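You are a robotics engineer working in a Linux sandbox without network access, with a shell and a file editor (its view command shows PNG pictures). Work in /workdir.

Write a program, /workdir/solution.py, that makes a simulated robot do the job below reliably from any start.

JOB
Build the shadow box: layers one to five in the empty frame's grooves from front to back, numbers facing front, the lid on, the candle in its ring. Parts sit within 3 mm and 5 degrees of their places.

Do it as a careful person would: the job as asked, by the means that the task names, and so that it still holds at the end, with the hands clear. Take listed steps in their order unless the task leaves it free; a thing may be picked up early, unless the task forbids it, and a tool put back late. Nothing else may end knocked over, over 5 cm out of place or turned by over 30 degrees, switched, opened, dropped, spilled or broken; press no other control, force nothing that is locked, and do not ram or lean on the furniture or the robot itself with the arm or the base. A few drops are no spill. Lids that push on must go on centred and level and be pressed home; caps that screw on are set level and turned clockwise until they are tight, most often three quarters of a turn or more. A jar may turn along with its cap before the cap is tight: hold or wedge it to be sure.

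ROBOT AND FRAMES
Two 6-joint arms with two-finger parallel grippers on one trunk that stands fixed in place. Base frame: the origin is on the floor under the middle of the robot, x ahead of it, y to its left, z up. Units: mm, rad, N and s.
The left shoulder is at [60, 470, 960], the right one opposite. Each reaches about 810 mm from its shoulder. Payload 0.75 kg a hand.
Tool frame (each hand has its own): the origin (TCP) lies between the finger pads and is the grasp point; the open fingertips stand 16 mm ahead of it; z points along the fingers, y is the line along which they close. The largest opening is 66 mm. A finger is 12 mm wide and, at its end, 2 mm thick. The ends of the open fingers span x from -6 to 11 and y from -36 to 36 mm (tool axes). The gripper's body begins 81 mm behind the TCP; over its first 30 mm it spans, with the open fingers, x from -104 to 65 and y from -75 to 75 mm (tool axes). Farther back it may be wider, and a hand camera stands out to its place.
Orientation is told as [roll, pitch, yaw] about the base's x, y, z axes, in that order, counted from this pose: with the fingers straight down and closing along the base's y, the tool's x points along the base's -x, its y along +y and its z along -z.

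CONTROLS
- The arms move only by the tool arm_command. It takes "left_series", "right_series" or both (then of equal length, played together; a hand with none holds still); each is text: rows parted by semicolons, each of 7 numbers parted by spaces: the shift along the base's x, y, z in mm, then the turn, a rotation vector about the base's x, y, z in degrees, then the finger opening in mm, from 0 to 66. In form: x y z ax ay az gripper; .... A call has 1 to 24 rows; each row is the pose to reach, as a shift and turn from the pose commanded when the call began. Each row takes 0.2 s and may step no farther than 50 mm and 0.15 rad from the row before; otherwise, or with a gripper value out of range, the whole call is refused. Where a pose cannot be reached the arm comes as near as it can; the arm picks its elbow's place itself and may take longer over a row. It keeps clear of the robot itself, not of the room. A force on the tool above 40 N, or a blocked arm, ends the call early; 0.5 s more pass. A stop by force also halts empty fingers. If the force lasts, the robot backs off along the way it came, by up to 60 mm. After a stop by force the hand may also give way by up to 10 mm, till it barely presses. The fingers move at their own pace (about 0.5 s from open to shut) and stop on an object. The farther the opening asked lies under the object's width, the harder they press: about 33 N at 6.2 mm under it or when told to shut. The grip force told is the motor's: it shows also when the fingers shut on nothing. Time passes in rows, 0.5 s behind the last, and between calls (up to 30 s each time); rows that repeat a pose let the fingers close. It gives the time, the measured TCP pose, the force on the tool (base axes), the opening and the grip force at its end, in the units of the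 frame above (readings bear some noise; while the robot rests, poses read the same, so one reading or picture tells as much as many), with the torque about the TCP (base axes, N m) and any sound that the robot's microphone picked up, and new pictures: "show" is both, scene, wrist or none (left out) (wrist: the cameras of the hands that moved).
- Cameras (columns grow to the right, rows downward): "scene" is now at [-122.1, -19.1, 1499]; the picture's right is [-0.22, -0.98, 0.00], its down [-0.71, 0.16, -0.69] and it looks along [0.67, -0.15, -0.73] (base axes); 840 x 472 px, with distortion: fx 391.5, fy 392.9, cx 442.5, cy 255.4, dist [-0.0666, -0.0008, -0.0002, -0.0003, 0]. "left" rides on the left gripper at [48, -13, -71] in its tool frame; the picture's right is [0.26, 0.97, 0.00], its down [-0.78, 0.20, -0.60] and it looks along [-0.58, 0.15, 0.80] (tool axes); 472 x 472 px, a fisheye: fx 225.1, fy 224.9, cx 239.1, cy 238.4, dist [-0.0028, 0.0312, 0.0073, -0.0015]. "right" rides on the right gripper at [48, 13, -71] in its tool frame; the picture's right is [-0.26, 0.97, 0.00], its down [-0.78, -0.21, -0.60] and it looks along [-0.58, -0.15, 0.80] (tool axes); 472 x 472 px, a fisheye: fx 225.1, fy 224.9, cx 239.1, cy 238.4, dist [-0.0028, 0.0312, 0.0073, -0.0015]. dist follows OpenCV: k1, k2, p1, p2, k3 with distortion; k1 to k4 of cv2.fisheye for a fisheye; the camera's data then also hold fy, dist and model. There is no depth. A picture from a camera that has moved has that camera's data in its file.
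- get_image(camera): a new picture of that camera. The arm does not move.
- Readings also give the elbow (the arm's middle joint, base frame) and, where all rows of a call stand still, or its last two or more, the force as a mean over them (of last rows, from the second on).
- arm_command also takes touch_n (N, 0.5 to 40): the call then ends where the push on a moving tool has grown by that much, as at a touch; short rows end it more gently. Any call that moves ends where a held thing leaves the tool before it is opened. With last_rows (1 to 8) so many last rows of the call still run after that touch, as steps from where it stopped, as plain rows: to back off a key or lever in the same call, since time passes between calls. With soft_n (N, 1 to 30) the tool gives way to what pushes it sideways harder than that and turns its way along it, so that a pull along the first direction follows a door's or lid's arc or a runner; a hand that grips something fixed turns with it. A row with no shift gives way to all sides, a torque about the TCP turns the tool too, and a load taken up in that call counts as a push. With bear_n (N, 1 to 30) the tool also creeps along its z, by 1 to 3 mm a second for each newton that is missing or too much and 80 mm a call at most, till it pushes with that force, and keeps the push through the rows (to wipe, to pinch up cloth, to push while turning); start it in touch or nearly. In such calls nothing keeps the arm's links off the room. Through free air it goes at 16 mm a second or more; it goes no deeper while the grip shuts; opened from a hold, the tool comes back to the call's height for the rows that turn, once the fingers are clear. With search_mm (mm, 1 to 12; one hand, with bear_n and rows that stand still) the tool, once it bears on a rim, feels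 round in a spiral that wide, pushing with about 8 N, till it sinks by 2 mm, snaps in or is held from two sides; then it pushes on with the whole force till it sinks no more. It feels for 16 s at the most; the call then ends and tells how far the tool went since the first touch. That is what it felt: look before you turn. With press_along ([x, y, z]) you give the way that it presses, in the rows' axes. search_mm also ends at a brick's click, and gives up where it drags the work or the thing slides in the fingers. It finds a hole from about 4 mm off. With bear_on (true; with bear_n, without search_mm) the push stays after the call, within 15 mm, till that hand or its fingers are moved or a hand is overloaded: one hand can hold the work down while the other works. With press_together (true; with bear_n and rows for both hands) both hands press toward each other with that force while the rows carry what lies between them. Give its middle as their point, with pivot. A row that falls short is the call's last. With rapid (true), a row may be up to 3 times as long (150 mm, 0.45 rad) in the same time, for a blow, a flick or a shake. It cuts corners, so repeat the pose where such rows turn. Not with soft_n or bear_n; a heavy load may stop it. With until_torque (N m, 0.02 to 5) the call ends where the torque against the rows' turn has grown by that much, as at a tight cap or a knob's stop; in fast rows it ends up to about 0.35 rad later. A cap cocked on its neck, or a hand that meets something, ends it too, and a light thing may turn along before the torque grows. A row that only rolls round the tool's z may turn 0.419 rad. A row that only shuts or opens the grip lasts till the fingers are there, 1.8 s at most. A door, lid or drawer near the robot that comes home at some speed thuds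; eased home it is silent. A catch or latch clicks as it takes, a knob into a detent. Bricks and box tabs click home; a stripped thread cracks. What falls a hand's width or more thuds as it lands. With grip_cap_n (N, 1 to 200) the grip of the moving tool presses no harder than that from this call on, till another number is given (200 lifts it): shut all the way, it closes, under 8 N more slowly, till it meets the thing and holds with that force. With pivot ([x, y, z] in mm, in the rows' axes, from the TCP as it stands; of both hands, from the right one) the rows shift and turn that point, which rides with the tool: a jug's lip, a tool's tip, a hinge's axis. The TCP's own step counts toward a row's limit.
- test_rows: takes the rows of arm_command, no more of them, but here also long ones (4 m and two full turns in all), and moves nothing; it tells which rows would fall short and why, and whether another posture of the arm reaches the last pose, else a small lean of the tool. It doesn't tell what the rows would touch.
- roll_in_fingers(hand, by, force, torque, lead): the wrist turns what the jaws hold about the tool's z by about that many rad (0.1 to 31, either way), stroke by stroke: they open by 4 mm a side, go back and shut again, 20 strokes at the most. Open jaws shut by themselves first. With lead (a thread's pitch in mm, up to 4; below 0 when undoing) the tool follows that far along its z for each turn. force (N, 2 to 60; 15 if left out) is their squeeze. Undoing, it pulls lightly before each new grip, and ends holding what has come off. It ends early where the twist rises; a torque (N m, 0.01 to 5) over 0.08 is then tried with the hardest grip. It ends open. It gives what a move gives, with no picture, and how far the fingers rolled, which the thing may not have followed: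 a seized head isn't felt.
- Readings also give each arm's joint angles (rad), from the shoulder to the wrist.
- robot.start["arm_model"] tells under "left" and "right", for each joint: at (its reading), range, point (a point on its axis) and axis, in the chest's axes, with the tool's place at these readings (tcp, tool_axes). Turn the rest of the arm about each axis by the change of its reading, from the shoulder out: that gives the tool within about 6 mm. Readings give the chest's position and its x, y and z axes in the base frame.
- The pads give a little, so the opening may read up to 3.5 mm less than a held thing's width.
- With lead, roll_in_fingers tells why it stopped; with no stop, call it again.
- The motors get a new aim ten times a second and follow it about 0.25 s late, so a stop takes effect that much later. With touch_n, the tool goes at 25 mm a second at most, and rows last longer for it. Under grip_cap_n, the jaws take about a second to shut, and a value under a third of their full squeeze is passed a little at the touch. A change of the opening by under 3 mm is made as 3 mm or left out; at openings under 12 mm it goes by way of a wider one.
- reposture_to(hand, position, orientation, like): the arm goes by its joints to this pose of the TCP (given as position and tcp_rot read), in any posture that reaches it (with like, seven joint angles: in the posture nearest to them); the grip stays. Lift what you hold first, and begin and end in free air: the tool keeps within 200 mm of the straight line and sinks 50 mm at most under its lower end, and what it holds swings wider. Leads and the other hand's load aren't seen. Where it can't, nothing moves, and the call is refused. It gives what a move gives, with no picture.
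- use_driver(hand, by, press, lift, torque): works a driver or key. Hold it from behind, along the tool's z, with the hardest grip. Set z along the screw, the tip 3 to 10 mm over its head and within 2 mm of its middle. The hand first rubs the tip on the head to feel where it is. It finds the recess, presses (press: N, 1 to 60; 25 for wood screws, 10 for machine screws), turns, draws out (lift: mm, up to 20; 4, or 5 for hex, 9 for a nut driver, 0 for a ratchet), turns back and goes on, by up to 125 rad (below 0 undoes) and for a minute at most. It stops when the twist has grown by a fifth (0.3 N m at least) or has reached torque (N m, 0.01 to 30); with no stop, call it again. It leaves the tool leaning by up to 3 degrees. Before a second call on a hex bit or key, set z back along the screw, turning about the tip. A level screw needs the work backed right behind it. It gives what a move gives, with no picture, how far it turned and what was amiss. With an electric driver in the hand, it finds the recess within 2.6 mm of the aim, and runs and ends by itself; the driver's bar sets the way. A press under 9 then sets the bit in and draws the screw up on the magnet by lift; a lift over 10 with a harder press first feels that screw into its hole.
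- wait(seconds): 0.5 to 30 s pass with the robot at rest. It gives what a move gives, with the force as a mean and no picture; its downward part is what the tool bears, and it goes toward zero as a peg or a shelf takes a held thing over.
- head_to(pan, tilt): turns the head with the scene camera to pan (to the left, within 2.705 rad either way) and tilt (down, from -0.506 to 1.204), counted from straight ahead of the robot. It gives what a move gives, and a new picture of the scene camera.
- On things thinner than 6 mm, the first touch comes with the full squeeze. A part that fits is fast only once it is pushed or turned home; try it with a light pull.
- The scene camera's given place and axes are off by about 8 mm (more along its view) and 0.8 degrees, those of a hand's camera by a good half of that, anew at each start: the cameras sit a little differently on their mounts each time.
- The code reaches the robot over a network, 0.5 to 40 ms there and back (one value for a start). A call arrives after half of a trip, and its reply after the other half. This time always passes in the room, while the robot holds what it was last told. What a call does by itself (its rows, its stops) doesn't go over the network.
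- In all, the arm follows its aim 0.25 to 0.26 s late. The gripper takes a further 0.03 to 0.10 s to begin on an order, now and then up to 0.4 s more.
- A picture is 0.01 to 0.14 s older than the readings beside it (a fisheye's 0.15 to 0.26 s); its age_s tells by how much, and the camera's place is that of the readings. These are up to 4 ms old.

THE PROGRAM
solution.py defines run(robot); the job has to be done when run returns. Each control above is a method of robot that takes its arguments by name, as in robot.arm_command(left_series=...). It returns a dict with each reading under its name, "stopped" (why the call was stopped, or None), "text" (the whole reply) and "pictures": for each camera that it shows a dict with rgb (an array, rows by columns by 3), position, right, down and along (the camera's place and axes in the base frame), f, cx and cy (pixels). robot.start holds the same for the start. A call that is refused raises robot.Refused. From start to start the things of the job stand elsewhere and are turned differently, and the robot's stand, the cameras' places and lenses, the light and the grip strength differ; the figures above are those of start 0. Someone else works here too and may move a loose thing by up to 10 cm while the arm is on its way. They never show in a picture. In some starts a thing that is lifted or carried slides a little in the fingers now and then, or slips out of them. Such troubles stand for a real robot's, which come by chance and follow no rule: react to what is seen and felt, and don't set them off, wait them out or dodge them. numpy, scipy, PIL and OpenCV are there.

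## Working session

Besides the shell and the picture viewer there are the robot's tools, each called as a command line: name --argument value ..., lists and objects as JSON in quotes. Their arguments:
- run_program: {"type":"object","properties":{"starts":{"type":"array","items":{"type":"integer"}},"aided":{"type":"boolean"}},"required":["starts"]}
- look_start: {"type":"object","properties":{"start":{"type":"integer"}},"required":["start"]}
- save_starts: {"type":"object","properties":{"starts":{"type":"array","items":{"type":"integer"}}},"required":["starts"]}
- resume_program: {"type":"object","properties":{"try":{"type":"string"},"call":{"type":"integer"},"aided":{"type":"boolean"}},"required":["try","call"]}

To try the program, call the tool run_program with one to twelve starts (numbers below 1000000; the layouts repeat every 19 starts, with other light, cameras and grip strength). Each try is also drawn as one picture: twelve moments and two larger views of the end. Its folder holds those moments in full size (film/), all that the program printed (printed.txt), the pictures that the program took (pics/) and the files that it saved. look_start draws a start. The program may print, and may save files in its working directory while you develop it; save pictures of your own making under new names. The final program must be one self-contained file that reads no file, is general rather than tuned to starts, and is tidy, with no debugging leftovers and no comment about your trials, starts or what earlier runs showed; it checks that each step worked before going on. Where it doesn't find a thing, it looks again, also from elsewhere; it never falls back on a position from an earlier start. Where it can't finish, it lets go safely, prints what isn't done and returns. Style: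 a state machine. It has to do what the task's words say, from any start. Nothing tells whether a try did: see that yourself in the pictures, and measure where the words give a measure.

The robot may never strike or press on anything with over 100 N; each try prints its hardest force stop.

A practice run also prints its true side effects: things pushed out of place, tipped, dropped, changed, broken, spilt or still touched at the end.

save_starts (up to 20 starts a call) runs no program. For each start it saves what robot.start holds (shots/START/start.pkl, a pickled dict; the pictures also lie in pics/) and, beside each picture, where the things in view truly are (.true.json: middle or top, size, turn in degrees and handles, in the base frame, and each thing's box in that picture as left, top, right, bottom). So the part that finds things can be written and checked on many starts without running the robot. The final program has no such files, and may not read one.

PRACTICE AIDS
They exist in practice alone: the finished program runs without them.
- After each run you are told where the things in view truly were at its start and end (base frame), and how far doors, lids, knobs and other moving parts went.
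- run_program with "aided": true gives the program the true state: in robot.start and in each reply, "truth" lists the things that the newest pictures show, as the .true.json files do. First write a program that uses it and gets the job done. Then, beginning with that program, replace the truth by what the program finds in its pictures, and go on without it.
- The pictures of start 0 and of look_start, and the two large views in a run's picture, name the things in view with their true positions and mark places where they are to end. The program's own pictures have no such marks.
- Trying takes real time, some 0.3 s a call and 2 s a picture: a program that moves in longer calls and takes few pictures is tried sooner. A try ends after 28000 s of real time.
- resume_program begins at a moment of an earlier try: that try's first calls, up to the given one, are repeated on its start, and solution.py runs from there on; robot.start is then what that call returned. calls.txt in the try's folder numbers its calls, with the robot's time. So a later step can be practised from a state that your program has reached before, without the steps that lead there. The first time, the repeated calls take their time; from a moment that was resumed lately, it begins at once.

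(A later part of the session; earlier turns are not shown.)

View /workdir/v/a.png

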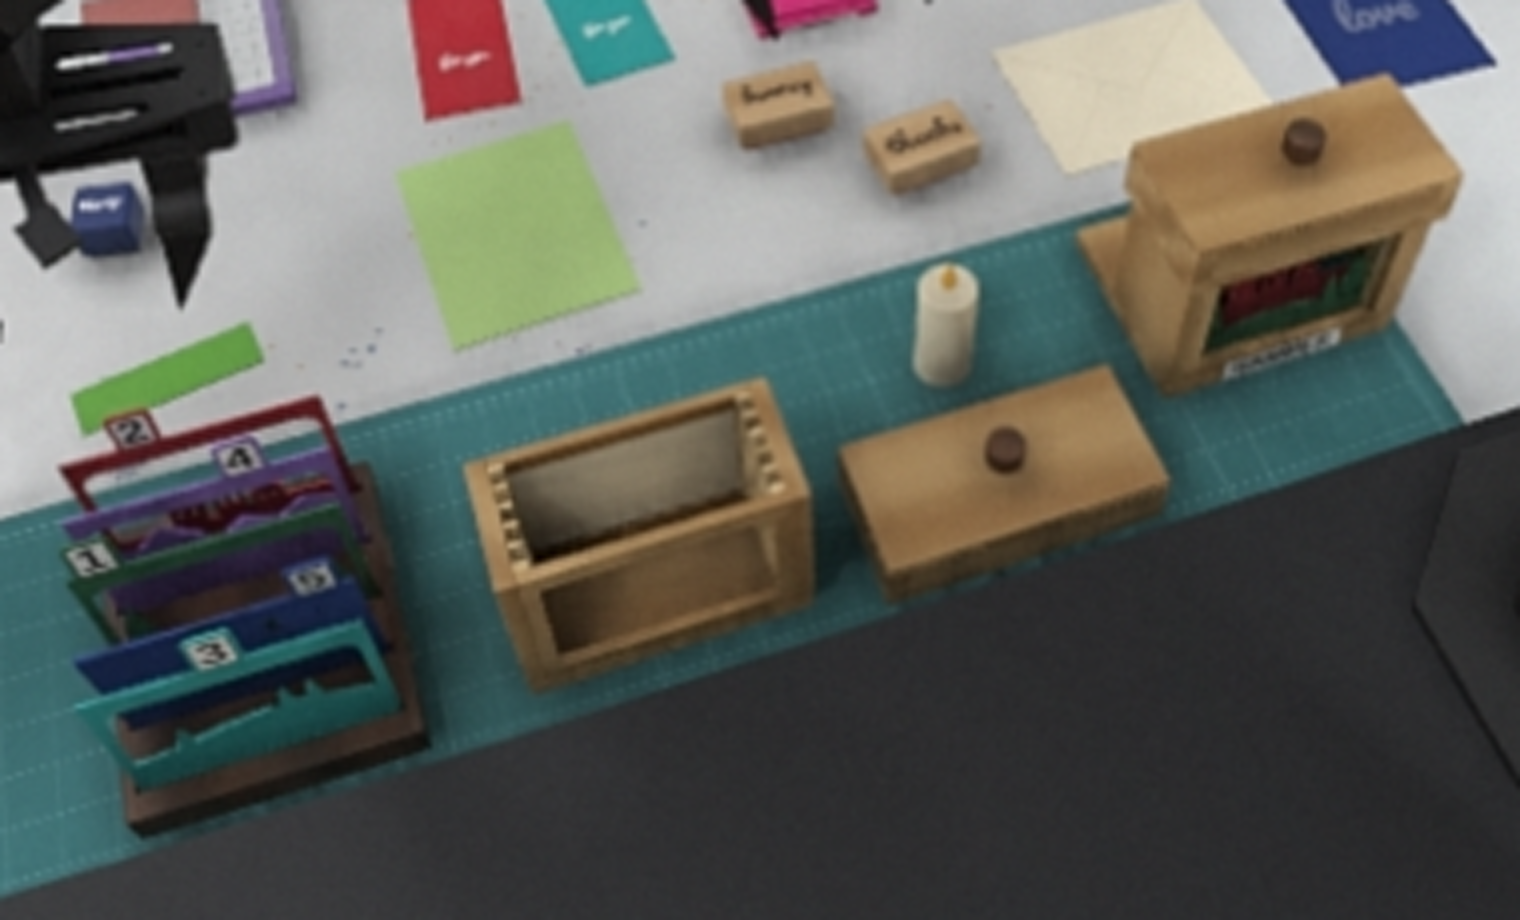

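View /workdir/v/b.png

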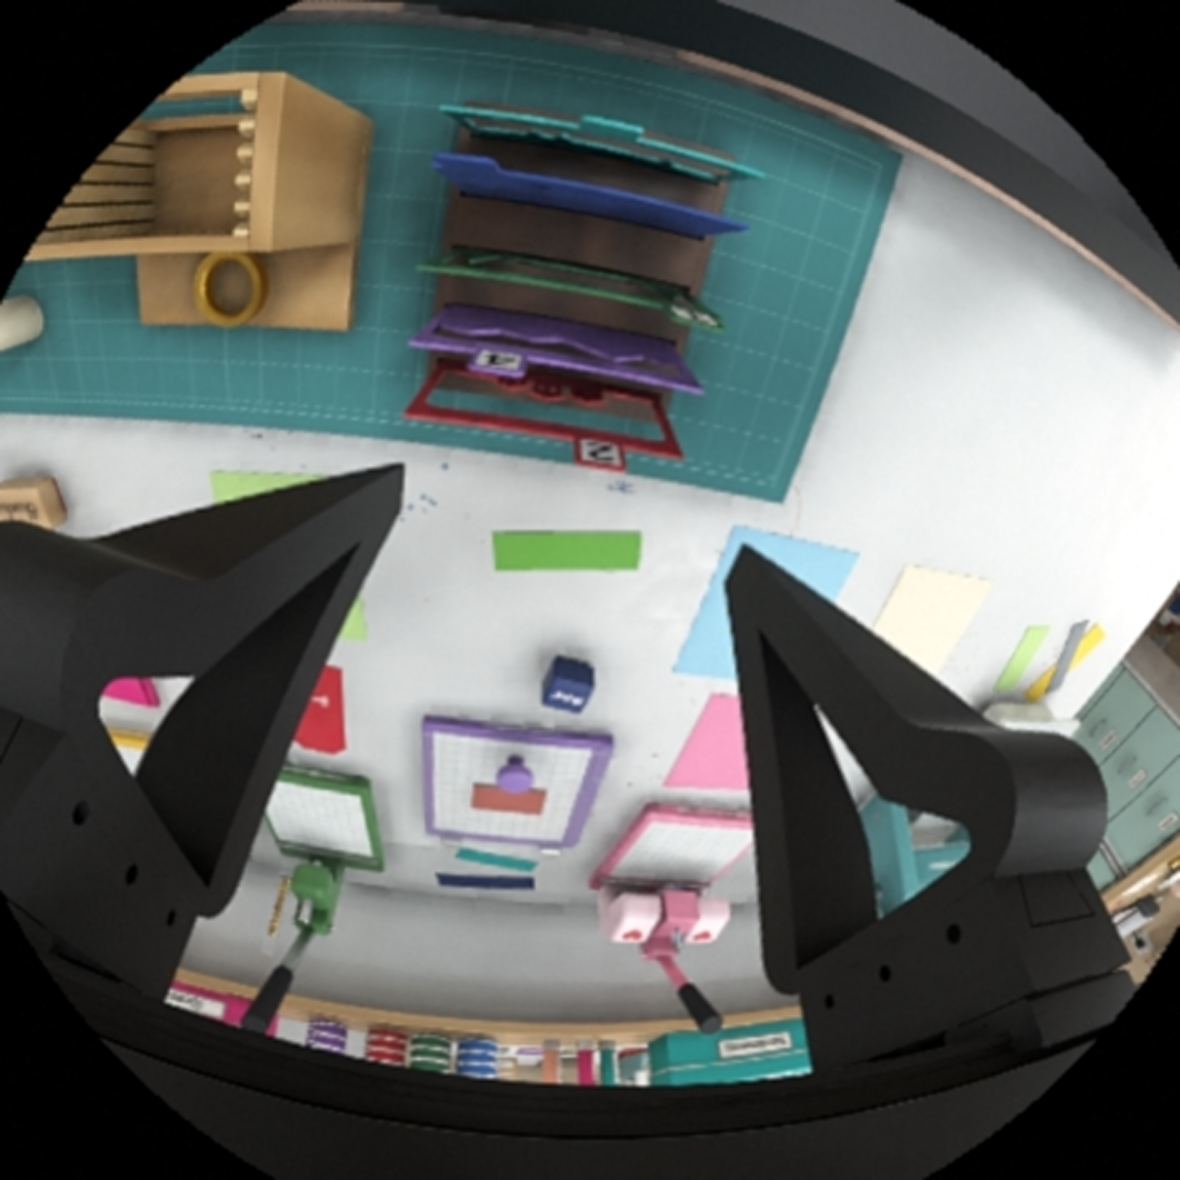

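```bash
cd /workdir; cat > mont.py <<'E'
import cv2,json,numpy as np,sys
def tile(s):
    im=cv2.imread(f'shots/{s}/pics/000_scene.png')
    th=json.load(open(f'shots/{s}/pics/000_scene.true.json'))['things']
    b=np.array([t['box'] for t in th if any(k in t['name'] for k in ['layer','frame','candle','sample'])])
    cx=(b[:,0].min()+b[:,2].max())//2; cy=(b[:,1].min()+b[:,3].max())//2
    im=cv2.copyMakeBorder(im,200,200,200,200,cv2.BORDER_CONSTANT)
    c=im[cy+200-100:cy+200+100,cx+200-190:cx+200+190]
    c=cv2.resize(c,None,fx=1.7,fy=1.7,interpolation=cv2.INTER_CUBIC)
    cv2.putText(c,str(s),(5,25),0,0.9,(0,255,255),2)
    return c
ts=[tile(s) for s in [0,2,3,4,5,6,7,8,9,10,11,12,13,14,15,16,17,18]]
for k in range(2):
    t=ts[9*k:9*k+9]
    cv2.imwrite(f'v/m{k}.png',np.vstack([np.hstack(t[3*i:3*i+3]) for i in range(3)]))
E
python3 mont.py
```

```text
(no output)
```

View /workdir/v/m0.png

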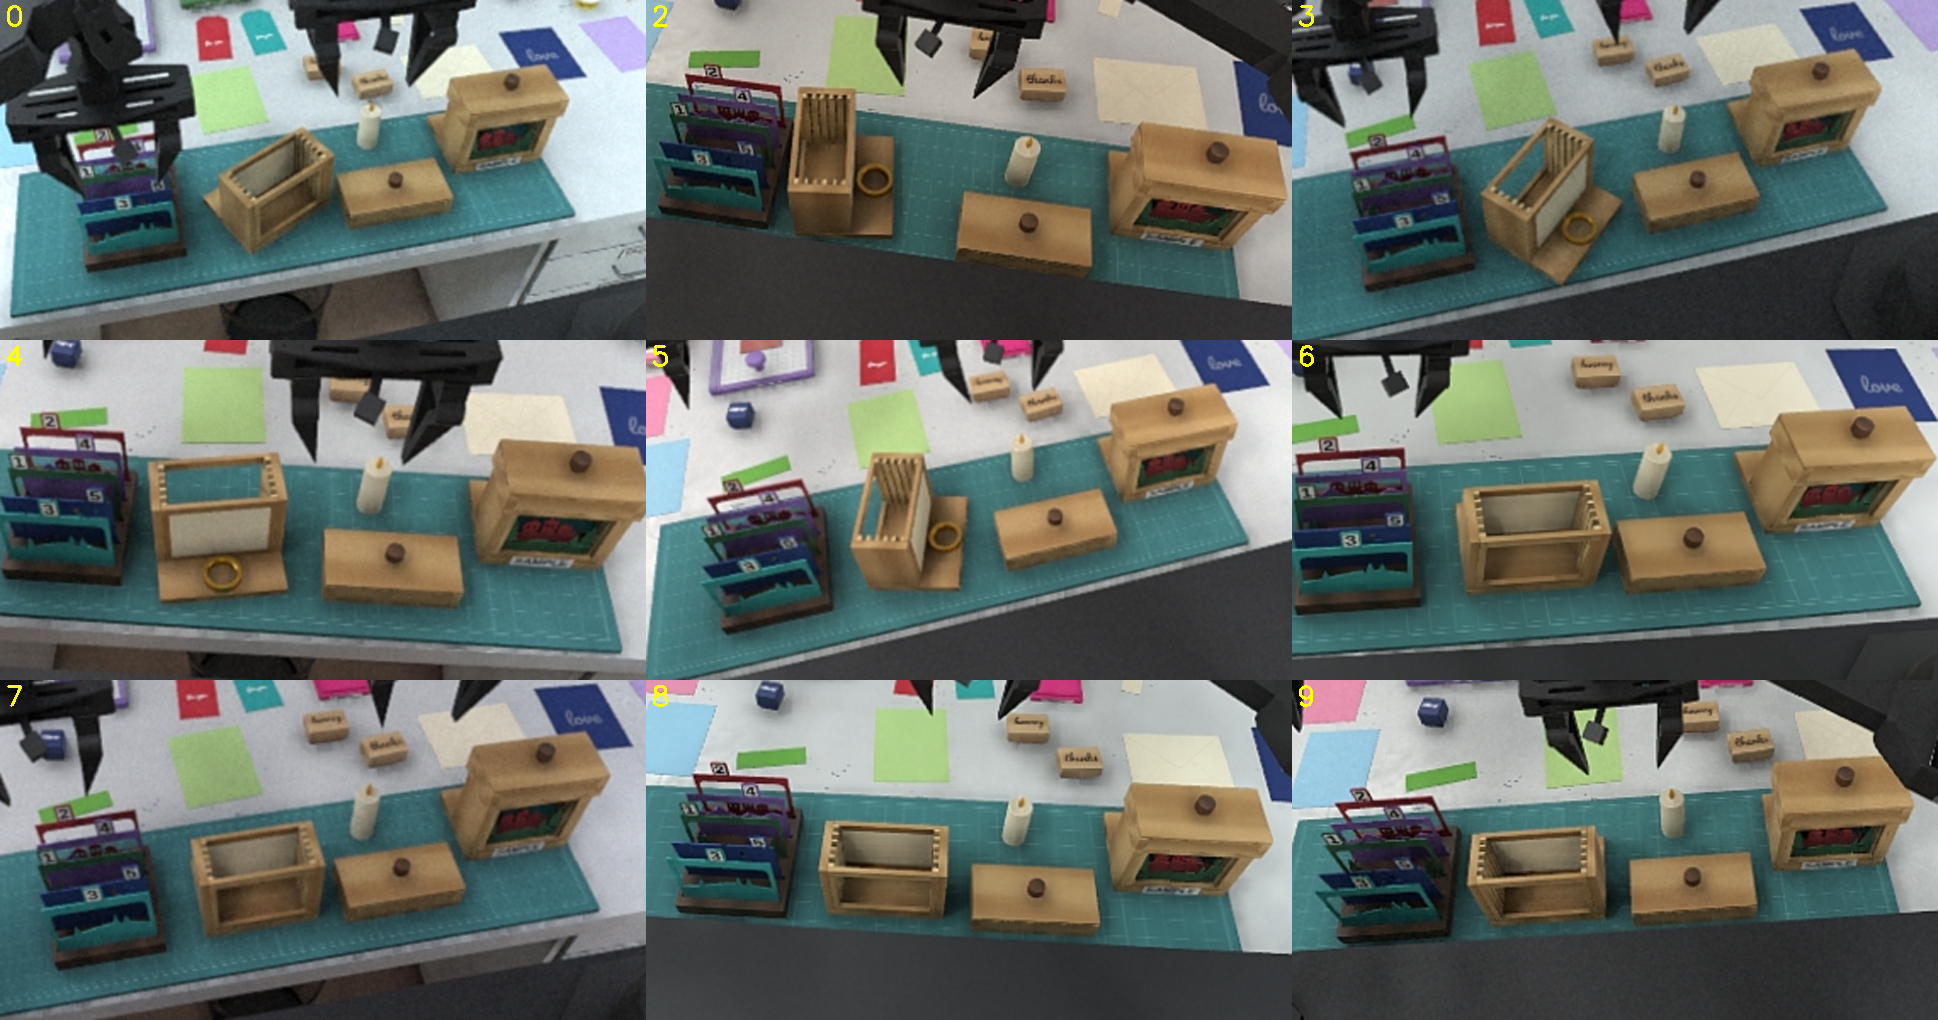

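View /workdir/v/m1.png

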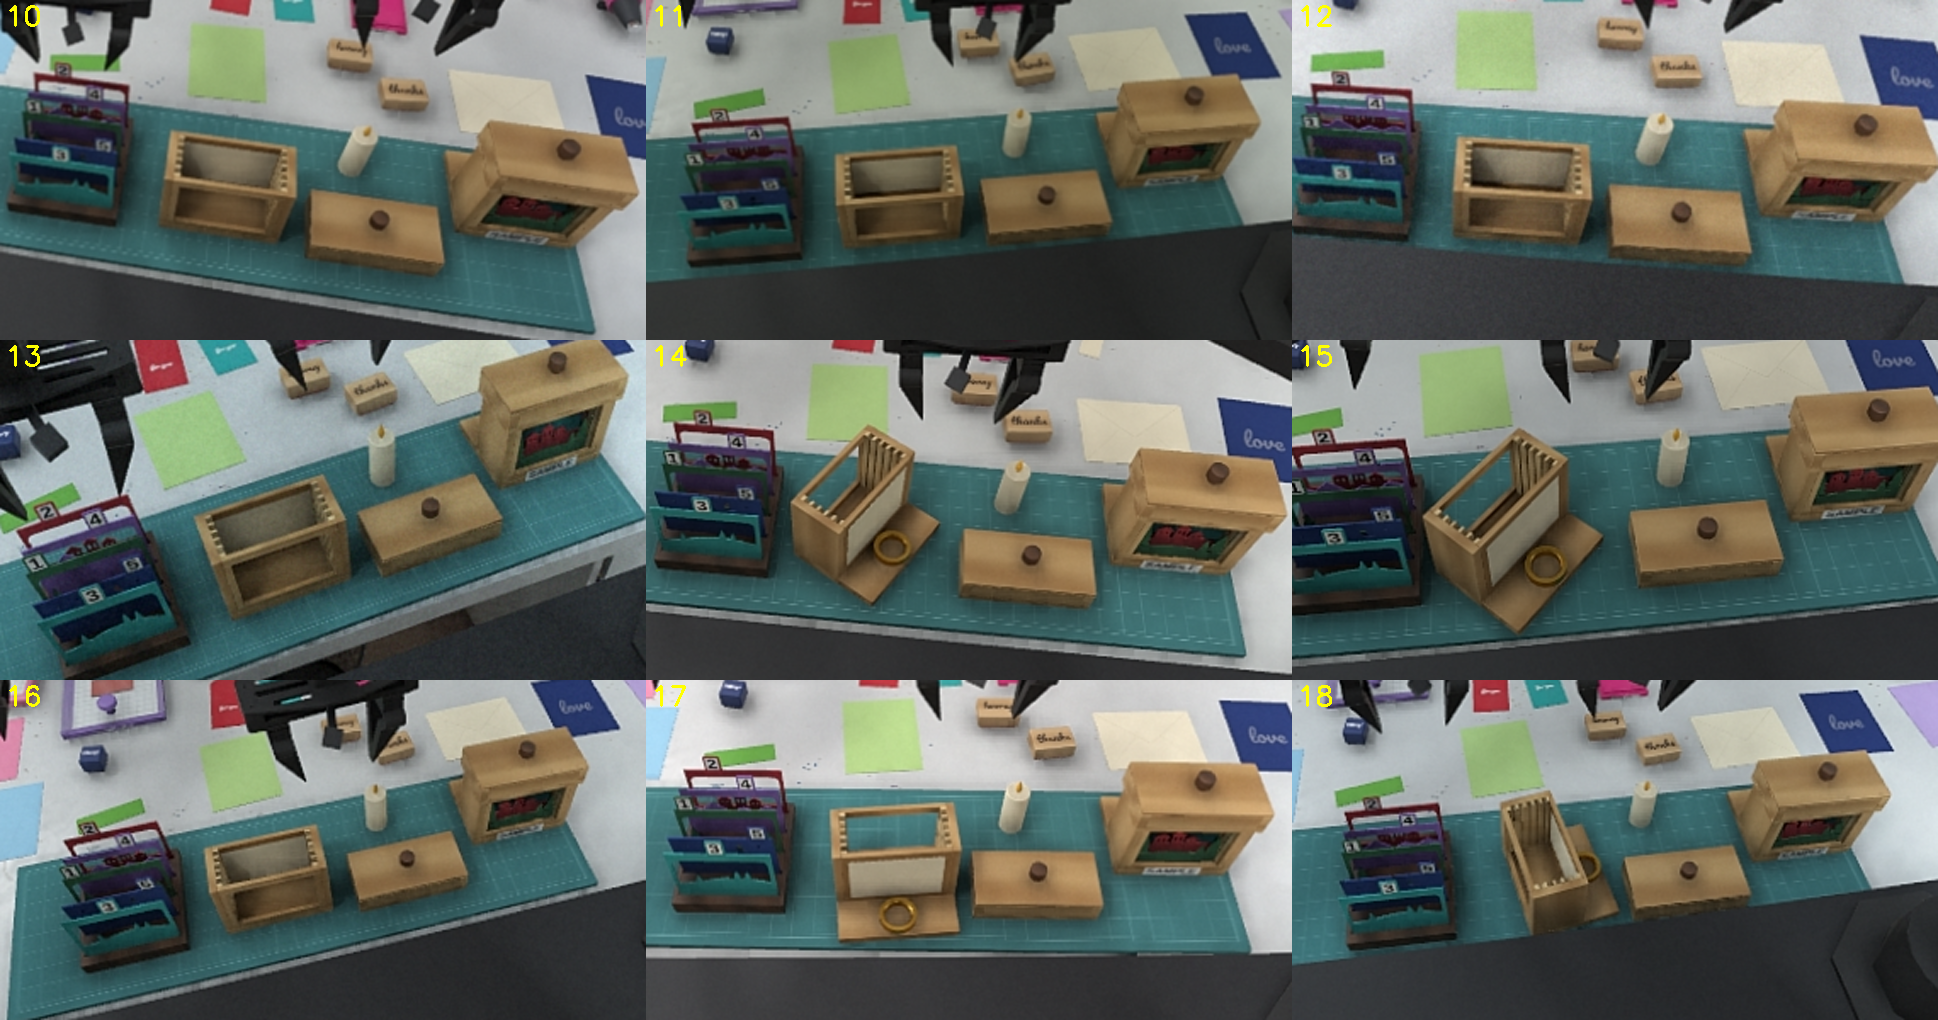

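```bash
cd /workdir; mkdir -p dev
cat > dev/base.py <<'E'
import numpy as np, pickle, time
from scipy.spatial.transform import Rotation as Rot
R0=np.diag([-1.,1,-1])
def rpy(r,p,y): return Rot.from_euler('xyz',[r,p,y]).as_matrix()@R0
def rz(a): return Rot.from_euler('z',a).as_matrix()
def rv(v): return Rot.from_rotvec(v).as_matrix()
class Bot:
    def __init__(s,robot):
        s.r=robot; s.last=robot.start; s.log=[]; s.grip={'left':66,'right':66}
        s.truth={t['name']:t for t in robot.start.get('truth',[])} if isinstance(robot.start.get('truth',[]),list) else robot.start.get('truth')
    def rec(s,tag,res):
        s.last=res; s.log.append((tag,res)); return res
    def pose(s,h): return np.array(s.last[h+'_position'],float),rpy(*s.last[h+'_tcp_rot'])
    def shift(s,h,d,w=(0,0,0),grip=None,step=40,hold=0,tag='',**kw):
        if grip is not None: s.grip[h]=grip
        d=np.array(d,float); w=np.array(w,float)
        n=max(1,int(np.ceil(max(np.linalg.norm(d)/step,np.linalg.norm(w)/0.14))))
        rows=[np.r_[d*k/n,np.degrees(w)*k/n,s.grip[h]] for k in list(range(1,n+1))+[n]*hold]
        txt=';'.join(' '.join('%.3f'%v for v in r) for r in rows)
        return s.rec((tag,h,d,w),s.r.arm_command(**{h+'_series':txt},**kw))
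    def goto(s,h,p,R,**kw):
        p0,Rc=s.pose(h)
        return s.shift(h,np.array(p)-p0,Rot.from_matrix(R@Rc.T).as_rotvec(),**kw)
    def pic(s,c,tag=''):
        return s.rec((tag,c),s.r.get_image(camera=c))
    def save(s): pickle.dump(s.log,open('log.pkl','wb'))
E
cat > dev/ex1.py <<'E'
def run(robot):
    b=Bot(robot)
    print(robot.start.get('truth'))
    T={t['name']:t for t in robot.start['truth']}
    F=T['empty shadow frame']; c=np.array(F['centre']); c[2]=749; Rf=rz(np.radians(F['yaw']))
    try:
        b.goto('right',[300,-450,1100],rpy(0,0,0))
        h='left'
        b.goto(h,[300,0,1050],rpy(0,0,0))
        def view(loc,R,tag):
            p=c+Rf@np.array(loc,float)
            b.goto(h,p,R); r=b.goto(h,p,R,show='wrist',tag=tag)
            print(tag,p.round(1),r[h+'_position'],r[h+'_tcp_rot'],r[h+'_contact_force'],r['stopped'])
        Y=np.radians(F['yaw'])
        view([0,-25,230],rpy(0,0,Y),'high')
        view([60,-25,140],rpy(0,0,Y),'mid')
        view([110,-25,135],rpy(0,0,Y),'end')
        view([-10,-25,135],rpy(0,0,Y),'otherend')
        view([0,-25,170],rpy(0,0.6,Y),'tilt')
        view([55,-25,135],rpy(0,0.6,Y),'tiltclose')
        view([0,-25,200],rpy(0,0,Y),'back up')
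        view([0,-25,200],rpy(0,0,0),'turn')
        view([0,-60,140],rpy(0,-0.3,0),'front')
        view([0,40,150],rpy(0,0.3,0),'top')
        view([0,90,140],rpy(0,0.3,0),'ring')
        view([0,-25,220],rpy(0,0,Y),'up')
        # small steps
        for ax in range(3):
            for st in [1,1,1,1,1,1,-1,-1,-1,-1,-1,-1,-1,-1,3,3,-3,-3]:
                d=np.zeros(3); d[ax]=st
                p0,Ra=b.pose(h); r=b.shift(h,d,tag='step'); p1,Rb=b.pose(h)
                print(ax,st,(p1-p0).round(1),np.degrees(Rot.from_matrix(Rb@Ra.T).as_rotvec()).round(2),r[h+'_contact_force'],r['time'])
        print(r['text'])
    finally:
        b.save()
E
cat dev/base.py dev/ex1.py > solution.py
```

```text
(no output)
```

run_program --starts '[7]' --aided true

```text
start 7: the program ran to its end; ended at 63 s after 80 calls; force stops 0; side effects: none; picture: runs/003_start7/film.png
truly, at the start (base frame, mm): empty shadow frame middle [388.0, -111.0, 802.0], turned -90.0 degrees; green scene layer middle [398.0, 74.0, 813.0], turned -90.0 degrees; red scene layer middle [458.0, 75.0, 813.0], turned -90.0 degrees; teal scene layer middle [338.0, 74.0, 813.0], turned -90.0 degrees; purple scene layer middle [428.0, 75.0, 813.0], turned -90.0 degrees; blue scene layer middle [363.0, 74.0, 813.0], turned -90.0 degrees; shadow frame lid middle [356.0, -288.0, 775.0], turned -90.0 degrees; battery candle middle [456.0, -270.0, 793.0], turned -180.0 degrees; slotted layer holder middle [395.0, 74.0, 760.0], turned -90.0 degrees; teal project mat middle [396.0, -151.0, 744.0], turned -90.0 degrees; glued sample scene middle [437.0, -462.0, 825.0], turned -90.0 degrees; card scrap middle [580.0, 100.0, 741.0], turned -170.0 degrees; rubber stamp middle [590.0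, -340.0, 753.0], turned -84.0 degrees; card blank middle [610.0, 260.0, 741.0], turned -91.0 degrees; card blank middle [620.0, -100.0, 741.0], turned -86.0 degrees; ink cube middle [690.0, 120.0, 755.0], turned -100.0 degrees
truly, at the end (base frame, mm): empty shadow frame middle [388.0, -111.0, 802.0], turned -90.0 degrees; green scene layer middle [398.0, 74.0, 813.0], turned -90.0 degrees; red scene layer middle [458.0, 75.0, 813.0], turned -90.0 degrees; teal scene layer middle [338.0, 74.0, 813.0], turned -90.0 degrees; purple scene layer middle [428.0, 75.0, 813.0], turned -90.0 degrees; blue scene layer middle [363.0, 74.0, 813.0], turned -90.0 degrees; shadow frame lid middle [356.0, -288.0, 775.0], turned -90.0 degrees; battery candle middle [456.0, -270.0, 793.0], turned -180.0 degrees; teal project mat middle [396.0, -151.0, 744.0], turned -90.0 degrees; slotted layer holder middle [395.0, 74.0, 760.0], turned -90.0 degrees; glued sample scene middle [437.0, -462.0, 825.0], turned -90.0 degrees; card blank middle [620.0, -100.0, 741.0], turned -86.0 degrees; card scrap middle [580.0, 100.0, 741.0], turned -170.0 degrees; rubber stamp middle [590.0, -340.0, 753.0], turned -84.0 degrees; rubber stamp middle [650.0, -270.0, 753.0], turned -90.0 degrees; ink cube middle [690.0, 120.0, 755.0], turned -100.0 degrees
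 [-2.3, 5.3, -2.4] 42.5
1 -1 [ 0.7 -1.3  6.3] [-0.46 -0.17  0.18] [-3.0, 7.0, -1.2] 43.2
1 -1 [ 0.4 -1.3  0. ] [-0.11  0.03  0.1 ] [-3.3, 6.8, -0.6] 44.0
1 -1 [ 0.4 -1.1  0.3] [ 0.   -0.    0.17] [-1.3, 5.6, -0.4] 44.7
1 -1 [ 0.1 -0.5 -0.3] [-0.11  0.03  0.1 ] [-1.7, 3.4, 0.9] 45.5
1 -1 [0.  0.  0.1] [0. 0. 0.] [-1.5, 3.9, 0.4] 46.2
1 3 [ -0.2   0.8 -10.3] [ 1.04  0.38 -0.12] [1.9, -5.5, -0.4] 47.0
1 3 [-1.4  3.9 -5.2] [ 0.46  0.17 -0.41] [5.2, -11.0, 0.5] 47.9
1 -3 [ 0.6 -1.5 11.9] [-0.97 -0.51  0.08] [-1.8, 6.4, -0.7] 48.6
1 -3 [ 0.3 -3.1  3.6] [-0.43 -0.06  0.24] [-1.8, 3.2, -0.2] 49.4
2 1 [0.  0.  0.1] [-0.11  0.03 -0.01] [-1.1, 4.5, 0.1] 50.1
2 1 [-0.2  0.   0.8] [ 0.11 -0.03  0.01] [-0.1, 1.9, -0.5] 50.9
2 1 [-0.1  0.7 -4.8] [ 0.47  0.23 -0.06] [1.5, -2.3, -0.1] 51.6
2 1 [0.  0.3 0.9] [0. 0. 0.] [-1.4, 2.0, -1.2] 52.4
2 1 [-0.2  0.4  0.4] [ 0.05 -0.01  0.01] [-0.8, 1.6, -0.7] 53.1
2 1 [ 0.1 -0.5  4.1] [-0.26 -0.11 -0.03] [-0.9, 3.0, -0.1] 53.8
2 -1 [ 0.  -0.1  0.2] [-0.12 -0.03 -0.01] [-1.4, 2.1, 0.3] 54.6
2 -1 [0. 0. 0.] [0. 0. 0.] [-0.4, 2.7, -0.3] 55.3
2 -1 [ 0.1 -0.3  0.1] [0. 0. 0.] [-0.2, -1.7, 1.8] 56.0
2 -1 [ -0.2   0.6 -14.1] [ 1.06  0.42 -0.18] [2.0, -6.8, -1.1] 56.8
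2 -1 [-0.1  0.6 -3.4] [ 0.32  0.09 -0.08] [3.1, -7.8, -0.3] 57.5
2 -1 [-0.2 -0.2 -1.6] [-0.11  0.03 -0.01] [4.0, -8.3, 0.5] 58.3
2 -1 [-0.7 -0.1 -1.2] [ 0.11 -0.03  0.01] [4.2, -9.4, 0.1] 59.0
2 -1 [0.1 0.  0. ] [0. 0. 0.] [0.9, -2.7, -1.0] 59.8
2 3 [-0.2  0.7  0.8] [0.09 0.1  0.01] [0.6, -1.2, -2.4] 60.5
2 3 [ 0.2 -0.6 12.7] [-0.81 -0.37  0.26] [-0.3, 2.3, -1.9] 61.2
2 -3 [ 0.  -0.1 -5. ] [ 0.14  0.08 -0.1 ] [3.1, -6.2, 0.1] 62.0
2 -3 [ 0.2 -0.5 -5.3] [ 0.21  0.12 -0.09] [4.2, -7.2, 0.0] 62.7
time: 62.7
left_position: [318.9, -61.4, 929.7]
left_tcp_rot: [0.024, -0.115, -0.269]
left_contact_force: [4.2, -7.2, 0.0]
left_wrist_torque: [0.06, 0.04, 0.01]
left_grip_width: 65.9
left_grip_force: 0.0
left_joint angles: [1.152, 1.012, 0.0, 0.361, -0.105, 1.714, 0.866]
left_elbow: [176.0, 209.1, 1069.1]
right_position: [302.6, -448.5, 1102.5]
right_tcp_rot: [0.007, 0.0, 0.002]
right_contact_force: [3.8, 0.8, 2.7]
right_wrist_torque: [-0.02, 0.1, 0.01]
right_grip_width: 65.9
right_grip_force: 0.1
right_joint angles: [0.082, -0.372, 0.0, 1.806, 0.007, 1.709, 0.08]
right_elbow: [7.1, -474.1, 1260.8]
left joints allow a turn about the tool's z of: [3.84, -2.094]
chest position: [0.1, 0.1, 960.1]
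chest axes: [[1.0, 0.0, 0.0], [0.0, 1.0, 0.0], [0.0, 0.0, 1.0]]
head pan, tilt: [-0.202, 1.096]
```

```bash
cd /workdir; ls runs/003_start7 runs/003_start7/pics; cut -c1-250 runs/003_start7/printed.txt | head -45; head -8 runs/003_start7/calls.txt | cut -c1-300
```

```text
runs/003_start7:
calls.txt
film
film.png
log.pkl
pics
printed.txt
solution.py

runs/003_start7/pics:
000_left.json
000_left.png
000_right.json
000_right.png
000_scene.json
000_scene.png
004_left.json
004_left.png
007_left.json
007_left.png
009_left.json
009_left.png
011_left.json
011_left.png
013_left.json
013_left.png
016_left.json
016_left.png
018_left.json
018_left.png
020_left.json
020_left.png
023_left.json
023_left.png
025_left.json
025_left.png
027_left.json
027_left.png
029_left.json
029_left.png
[{'name': 'empty shadow frame', 'centre': [388.0, -111.0, 802.0], 'size': [140.0, 115.0, 106.0], 'yaw': -90.0, 'tilt': 0, 'foot_top_z': [749.0, 855.0]}, {'name': 'green scene layer', 'centre': [398.0, 74.0, 813.0], 'size': [118.0, 2.0, 113.0], 'yaw':
high [ 363. -111.  979.] [302.9, -6.0, 1046.4] [-0.002, -0.001, -0.107] [-1.1, 2.0, 0.2] None
mid [ 363. -171.  889.] [305.2, -9.5, 1028.3] [0.016, 0.011, -0.136] [4.6, -6.5, 1.4] None
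end [ 363. -221.  884.] [305.6, -11.1, 1036.8] [-0.005, -0.003, -0.171] [-1.0, 2.0, 0.1] None
otherend [ 363. -101.  884.] [310.0, -22.2, 1012.8] [-0.011, -0.001, -0.393] [-0.8, 1.6, -0.2] None
tilt [ 363. -111.  919.] [309.9, -22.4, 1011.7] [-0.009, 0.0, -0.393] [-1.0, 2.3, 0.2] None
tiltclose [ 363. -166.  884.] [309.9, -22.4, 1011.7] [-0.009, 0.0, -0.393] [-0.8, 1.0, -0.5] None
back up [ 363. -111.  949.] [311.2, -23.5, 1007.1] [-0.005, 0.0, -0.449] [-1.8, 3.5, 0.3] None
turn [ 363. -111.  949.] [312.5, -25.6, 1001.4] [-0.005, 0.0, -0.443] [0.8, -1.3, 0.7] None
front [ 328. -111.  889.] [317.8, -62.8, 948.1] [0.014, -0.145, -0.229] [-0.9, 0.9, 1.6] None
top [ 428. -111.  899.] [318.8, -63.4, 947.9] [0.012, -0.148, -0.225] [0.0, -0.1, 1.4] None
ring [ 478. -111.  889.] [320.1, -62.5, 945.9] [0.011, -0.14, -0.22] [-0.8, 1.6, 0.8] None
up [ 363. -111.  969.] [320.8, -61.9, 928.5] [0.028, -0.114, -0.265] [1.6, -3.1, -2.5] None
0 1 [0.7 0.3 0.1] [0. 0. 0.] [1.7, -4.3, -2.1] 22.8
0 1 [0.8 0.5 0. ] [0. 0. 0.] [1.2, -2.2, -1.5] 23.5
0 1 [ 0.6  0.1 -0.1] [0. 0. 0.] [0.4, -1.0, -2.1] 24.2
0 1 [ 0.7  0.2 -0.1] [0. 0. 0.] [0.4, -0.1, -3.2] 25.0
0 1 [0.5 0.5 0.2] [0. 0. 0.] [0.9, -1.1, -1.8] 25.7
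0 1 [ 1.6 -0.2  5.3] [-0.58 -0.2  -0.  ] [0.3, 0.7, -1.1] 26.5
0 -1 [0.3 0.1 7. ] [-0.6  -0.25  0.05] [-1.0, 1.3, 0.1] 27.2
0 -1 [-0.2 -0.4  3.4] [-0.33 -0.15  0.08] [-0.7, 1.9, 0.5] 28.0
0 -1 [-0.1  0.3  0.8] [0. 0. 0.] [-0.9, 1.7, 0.8] 28.7
0 -1 [-0.4 -0.2  0. ] [0.14 0.08 0.01] [0.4, 1.4, 0.7] 29.5
0 -1 [-2.1 -1.   0. ] [-0.    0.   -0.23] [0.9, -0.4, 0.2] 30.2
0 -1 [-0.3  0.  -0.4] [0. 0. 0.] [0.6, 0.6, -0.3] 30.9
0 -1 [-0.7  0.5 -9.1] [0.92 0.34 0.04] [0.1, -1.3, -1.5] 31.9
0 -1 [-1.1  0.3 -7.4] [ 0.6   0.25 -0.06] [2.2, -6.2, -0.7] 32.6
0 3 [0.  0.1 0.1] [0. 0. 0.] [1.4, -3.4, -1.9] 33.4
0 3 [ 2.  -0.2  5.2] [-0.6  -0.25  0.06] [-1.2, 0.7, -1.5] 34.1
0 -3 [ 0.2 -0.3  9.5] [-0.81 -0.38  0.09] [-0.7, 1.9, 0.6] 34.9
0 -3 [-2.6 -0.6 -7.4] [ 0.68  0.35 -0.22] [2.3, -3.0, -0.6] 35.6
1 1 [-0.5  0.6 -7.7] [ 0.71  0.22 -0.04] [2.8, -7.1, 0.3] 36.4
1 1 [-0.5  1.4  0.4] [-0.11  0.03 -0.13] [3.6, -9.2, 0.0] 37.1
1 1 [-0.4  0.8 -0.3] [0. 0. 0.] [5.2, -11.1, 0.9] 37.8
1 1 [-0.4  0.6  1. ] [0. 0. 0.] [5.0, -11.2, 1.3] 38.6
1 1 [-0.3  0.4 -0.2] [0. 0. 0.] [3.6, -10.9, 1.0] 39.3
1 1 [0.1 1.6 0.2] [ 0.    0.   -0.06] [5.0, -9.7, 0.4] 40.1
1 -1 [0. 0. 0.] [0. 0. 0.] [1.2, -3.3, -2.4] 40.8
1 -1 [ 0.4 -1.3  7.7] [-0.63 -0.36  0.11] [-1.2, 4.6, -1.5] 41.8
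1 -1 [ 0.1 -0.4  1.9] [-0.19 -0.07 -0.02] [-2.3, 5.3, -2.4] 42.5
1 -1 [ 0.7 -1.3  6.3] [-0.46 -0.17  0.18] [-3.0, 7.0, -1.2] 43.2
1 -1 [ 0.4 -1.3  0. ] [-0.11  0.03  0.1 ] [-3.3, 6.8, -0.6] 44.0
1 -1 [ 0.4 -1.1  0.3] [ 0.   -0.    0.17] [-1.3, 5.6, -0.4] 44.7
1 -1 [ 0.1 -0.5 -0.3] [-0.11  0.03  0.1 ] [-1.7, 3.4, 0.9] 45.5
1 -1 [0.  0.  0.1] [0. 0. 0.] [-1.5, 3.9, 0.4] 46.2
1 1.8 s arm_command
2 3.2 s arm_command
3 4.1 s arm_command
4 4.8 s arm_command
5 5.6 s arm_command
6 6.3 s arm_command
7 7.1 s arm_command
8 7.8 s arm_command
```

View /workdir/runs/003_start7/film.png

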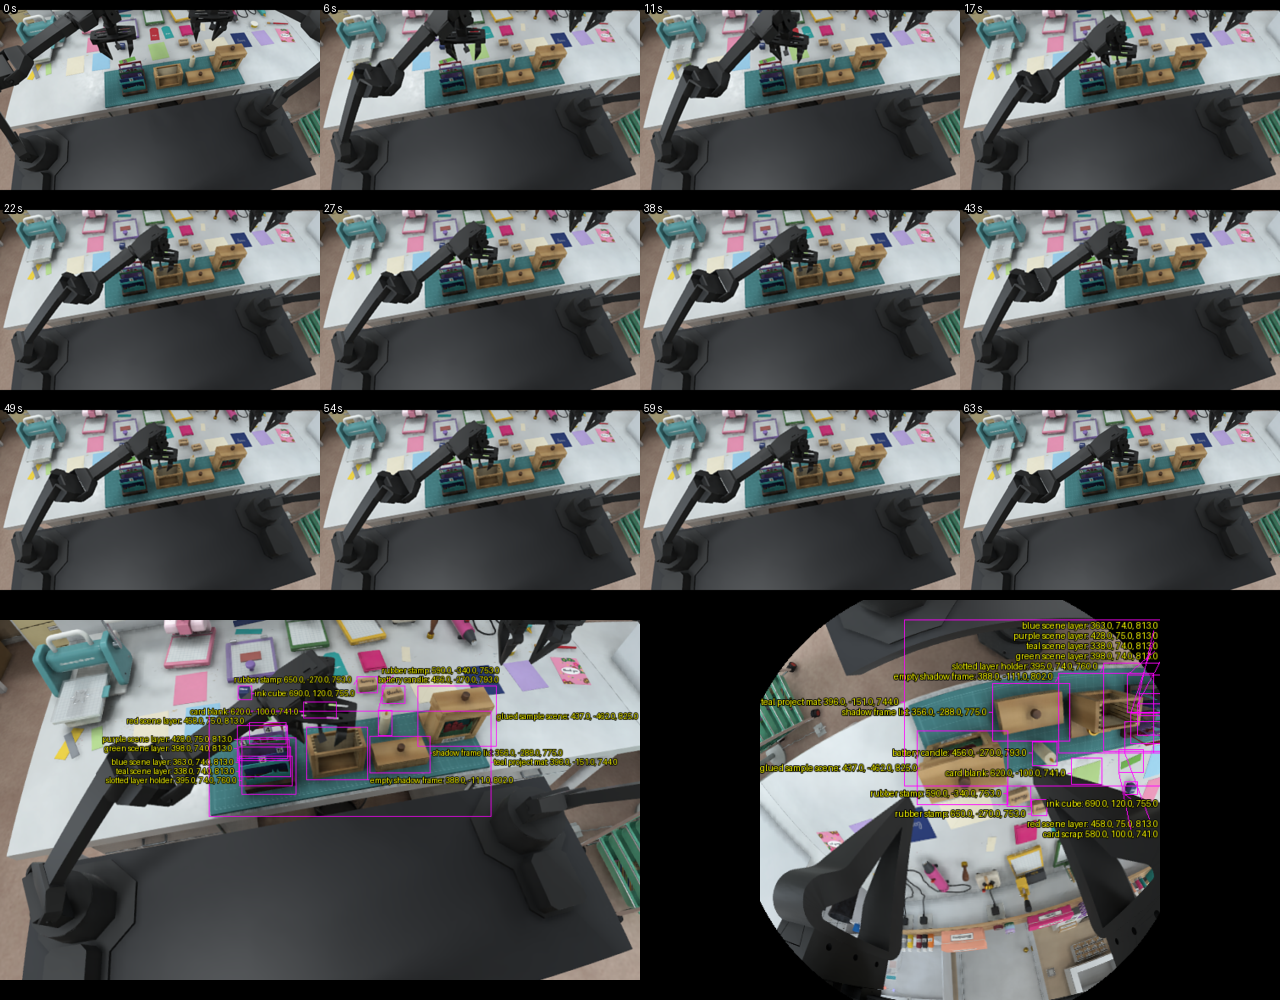

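```bash
cd /workdir
cat > dev/ex1.py <<'E'
def run(robot):
    b=Bot(robot)
    T={t['name']:t for t in robot.start['truth']}
    F=T['empty shadow frame']; c=np.array(F['centre']); c[2]=749; Rf=rz(np.radians(F['yaw']))
    try:
        b.goto('left',[300,450,1100],rpy(0,0,0))
        h='right'
        b.goto(h,[330,-170,1000],rpy(0,0,0))
        def view(loc,R,tag):
            p=c+Rf@np.array(loc,float)
            b.goto(h,p,R); r=b.goto(h,p,R,show='wrist',tag=tag)
            print(tag,p.round(1),r[h+'_position'],r[h+'_tcp_rot'],r[h+'_contact_force'],r['stopped'])
        Y=np.radians(F['yaw'])+np.pi
        view([0,-25,230],rpy(0,0,Y),'high')
        view([-48,-25,140],rpy(0,0,Y),'mid')
        view([10,-25,135],rpy(0,0,Y),'end')
        view([-100,-25,135],rpy(0,0,Y),'otherend')
        view([0,-25,170],rpy(0,0.6,Y),'tilt')
        view([55,-25,135],rpy(0,0.6,Y),'tiltclose')
        view([0,-25,150],rpy(0,-0.5,Y),'tiltfwd')
        view([0,-25,200],rpy(0,0,Y),'back up')
        view([0,-25,200],rpy(0,0,0),'turn')
        view([0,-60,140],rpy(0,-0.3,0),'front')
        view([0,40,150],rpy(0,0.3,0),'top')
        view([0,90,140],rpy(0,0.3,0),'ring')
        view([0,-25,220],rpy(0,0,Y),'up')
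        # small steps
        for ax in range(3):
            for st in [1,1,1,1,1,1,-1,-1,-1,-1,-1,-1,-1,-1,3,3,3,-3,-3,-3]:
                d=np.zeros(3); d[ax]=st
                p0,Ra=b.pose(h); r=b.shift(h,d,tag='step'); p1,Rb=b.pose(h)
                print(ax,st,(p1-p0).round(1),np.degrees(Rot.from_matrix(Rb@Ra.T).as_rotvec()).round(2),r[h+'_contact_force'],r['time'],r[h+'_joint angles'])
    finally:
        b.save()
E
cat dev/base.py dev/ex1.py > solution.py
```

```text
(no output)
```

run_program --starts '[6]' --aided true

```text
start 6: the program ran to its end; ended at 79 s after 88 calls; force stops 0; side effects: none; picture: runs/004_start6/film.png
truly, at the start (base frame, mm): empty shadow frame middle [336.0, -134.0, 802.0], turned -89.0 degrees; green scene layer middle [344.0, 51.0, 813.0], turned -89.0 degrees; red scene layer middle [404.0, 52.0, 813.0], turned -89.0 degrees; teal scene layer middle [283.0, 50.0, 813.0], turned -89.0 degrees; purple scene layer middle [373.0, 52.0, 813.0], turned -89.0 degrees; blue scene layer middle [308.0, 51.0, 813.0], turned -89.0 degrees; shadow frame lid middle [307.0, -311.0, 775.0], turned -89.0 degrees; battery candle middle [406.0, -293.0, 793.0], turned -179.0 degrees; slotted layer holder middle [341.0, 51.0, 760.0], turned -89.0 degrees; glued sample scene middle [390.0, -485.0, 825.0], turned -89.0 degrees; teal project mat middle [344.0, -174.0, 744.0], turned -89.0 degrees; card scrap middle [530.0, 100.0, 741.0], turned -170.0 degrees; rubber stamp middle [540.0, -340.0, 753.0], turned -84.0 degrees; card blank middle [570.0, -100.0, 741.0], turned -86.0 degrees; envelope middle [560.0, -490.0, 741.0], turned -88.0 degrees; ink cube middle [640.0, 120.0, 755.0], turned -100.0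 degrees
truly, at the end (base frame, mm): empty shadow frame middle [336.0, -134.0, 802.0], turned -89.0 degrees; green scene layer middle [344.0, 51.0, 813.0], turned -89.0 degrees; red scene layer middle [404.0, 52.0, 813.0], turned -89.0 degrees; teal scene layer middle [283.0, 50.0, 813.0], turned -89.0 degrees; purple scene layer middle [373.0, 52.0, 813.0], turned -89.0 degrees; blue scene layer middle [308.0, 51.0, 813.0], turned -89.0 degrees; shadow frame lid middle [307.0, -311.0, 775.0], turned -89.0 degrees; battery candle middle [406.0, -293.0, 793.0], turned -179.0 degrees; teal project mat middle [344.0, -174.0, 744.0], turned -89.0 degrees; slotted layer holder middle [341.0, 51.0, 760.0], turned -89.0 degrees; card blank middle [570.0, -100.0, 741.0], turned -86.0 degrees; rubber stamp middle [540.0, -340.0, 753.0], turned -84.0 degrees; rubber stamp middle [600.0, -270.0, 753.0], turned -90.0 degrees; glued sample scene middle [390.0, -485.0, 825.0], turned -89.0 degrees; card scrap middle [530.0, 100.0, 741.0], turned -170.0 degrees; card blank middle [560.0, 420.0, 741.0], turned -88.0 degrees
] [-2.6, -4.5, -2.2] 62.6 [0.941, 0.223, 0.0, 1.571, 0.0, 1.333, -0.651]
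1 -3 [0.  0.1 0.1] [0. 0. 0.] [1.1, 1.0, 2.0] 63.4 [0.941, 0.223, 0.0, 1.571, 0.0, 1.333, -0.651]
1 -3 [-1.  -1.9 -2.7] [-0.29  0.22  0.  ] [2.7, 4.2, 1.0] 64.1 [0.939, 0.223, 0.0, 1.58, 0.0, 1.332, -0.651]
1 -3 [ 0.4 -1.9 -1.7] [-0.23  0.17  0.  ] [2.8, 4.9, 1.0] 64.8 [0.935, 0.222, 0.0, 1.585, 0.0, 1.332, -0.654]
2 1 [ 0.4 -0.9 -0.4] [-0.06  0.11  0.  ] [3.7, 5.8, 0.6] 65.5 [0.935, 0.222, 0.0, 1.587, 0.0, 1.332, -0.656]
2 1 [-0.1  0.   0.4] [ 0.06  0.   -0.  ] [3.9, 4.0, -0.9] 66.3 [0.935, 0.222, 0.0, 1.587, 0.0, 1.332, -0.656]
2 1 [-0.3 -0.2  0.4] [-0.06 -0.    0.  ] [1.5, 3.8, -1.5] 67.0 [0.935, 0.22, 0.0, 1.587, 0.0, 1.333, -0.656]
2 1 [-0.3 -0.8  0.4] [-0.12  0.06  0.  ] [1.5, 2.4, -0.8] 67.7 [0.934, 0.22, 0.0, 1.587, 0.0, 1.337, -0.658]
2 1 [-0.6 -0.7  0.1] [-0.23  0.17 -0.  ] [0.5, 1.4, -2.3] 68.4 [0.934, 0.22, 0.0, 1.587, 0.0, 1.34, -0.658]
2 1 [ 0.  -0.1  0. ] [0. 0. 0.] [1.4, 1.1, -2.7] 69.2 [0.934, 0.22, 0.0, 1.587, 0.0, 1.34, -0.658]
2 -1 [0. 0. 0.] [0. 0. 0.] [0.6, 1.0, -2.8] 69.9 [0.934, 0.22, 0.0, 1.587, 0.0, 1.34, -0.658]
2 -1 [0.1 0.  0. ] [0. 0. 0.] [1.6, 2.5, -1.0] 70.6 [0.934, 0.22, 0.0, 1.587, 0.0, 1.34, -0.658]
2 -1 [0.1 0.3 0. ] [0.11 0.   0.  ] [1.6, 2.6, -0.7] 71.3 [0.934, 0.22, 0.0, 1.587, 0.0, 1.34, -0.658]
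2 -1 [0.4 0.4 0.1] [ 0.12 -0.11  0.  ] [1.3, 3.7, 0.9] 72.0 [0.934, 0.22, 0.0, 1.587, 0.0, 1.337, -0.658]
2 -1 [0.4 0.5 0. ] [ 0.12 -0.11 -0.  ] [3.4, 4.7, 0.4] 72.8 [0.934, 0.22, 0.0, 1.587, 0.0, 1.333, -0.658]
2 -1 [ 0.3  0.3 -0.3] [ 0.17 -0.11 -0.  ] [2.7, 3.5, 0.7] 73.5 [0.934, 0.22, 0.0, 1.587, 0.0, 1.33, -0.658]
2 -1 [ 0.3  0.4 -0.1] [ 0.12 -0.11 -0.  ] [3.0, 4.1, 1.1] 74.2 [0.934, 0.22, 0.0, 1.587, 0.0, 1.328, -0.658]
2 -1 [-0.1  0.1 -0.8] [0. 0. 0.] [2.5, 2.9, 1.6] 74.9 [0.934, 0.22, 0.0, 1.592, 0.0, 1.325, -0.658]
2 3 [-0.2 -0.3  0. ] [-0.12  0.06  0.  ] [1.2, 3.0, -1.1] 75.7 [0.934, 0.22, 0.0, 1.592, 0.0, 1.325, -0.658]
2 3 [-1.3 -1.7  0. ] [-0.41  0.28  0.  ] [1.4, -0.2, -2.8] 76.4 [0.934, 0.22, 0.0, 1.592, 0.0, 1.335, -0.658]
2 3 [-0.1 -0.4  1.2] [-0.18  0.17 -0.  ] [-0.5, 0.3, -3.8] 77.1 [0.934, 0.218, 0.0, 1.587, 0.0, 1.344, -0.658]
2 -3 [0. 0. 0.] [0. 0. 0.] [-0.1, 1.8, -0.7] 77.8 [0.934, 0.218, 0.0, 1.587, 0.0, 1.344, -0.658]
2 -3 [1.5 1.8 0. ] [ 0.47 -0.39  0.  ] [3.8, 4.2, -0.3] 78.5 [0.934, 0.22, 0.0, 1.587, 0.0, 1.332, -0.658]
2 -3 [-0.3  0.  -2. ] [ 0.12 -0.06 -0.  ] [2.6, 3.5, 1.1] 79.3 [0.934, 0.22, 0.0, 1.593, 0.0, 1.325, -0.658]
```

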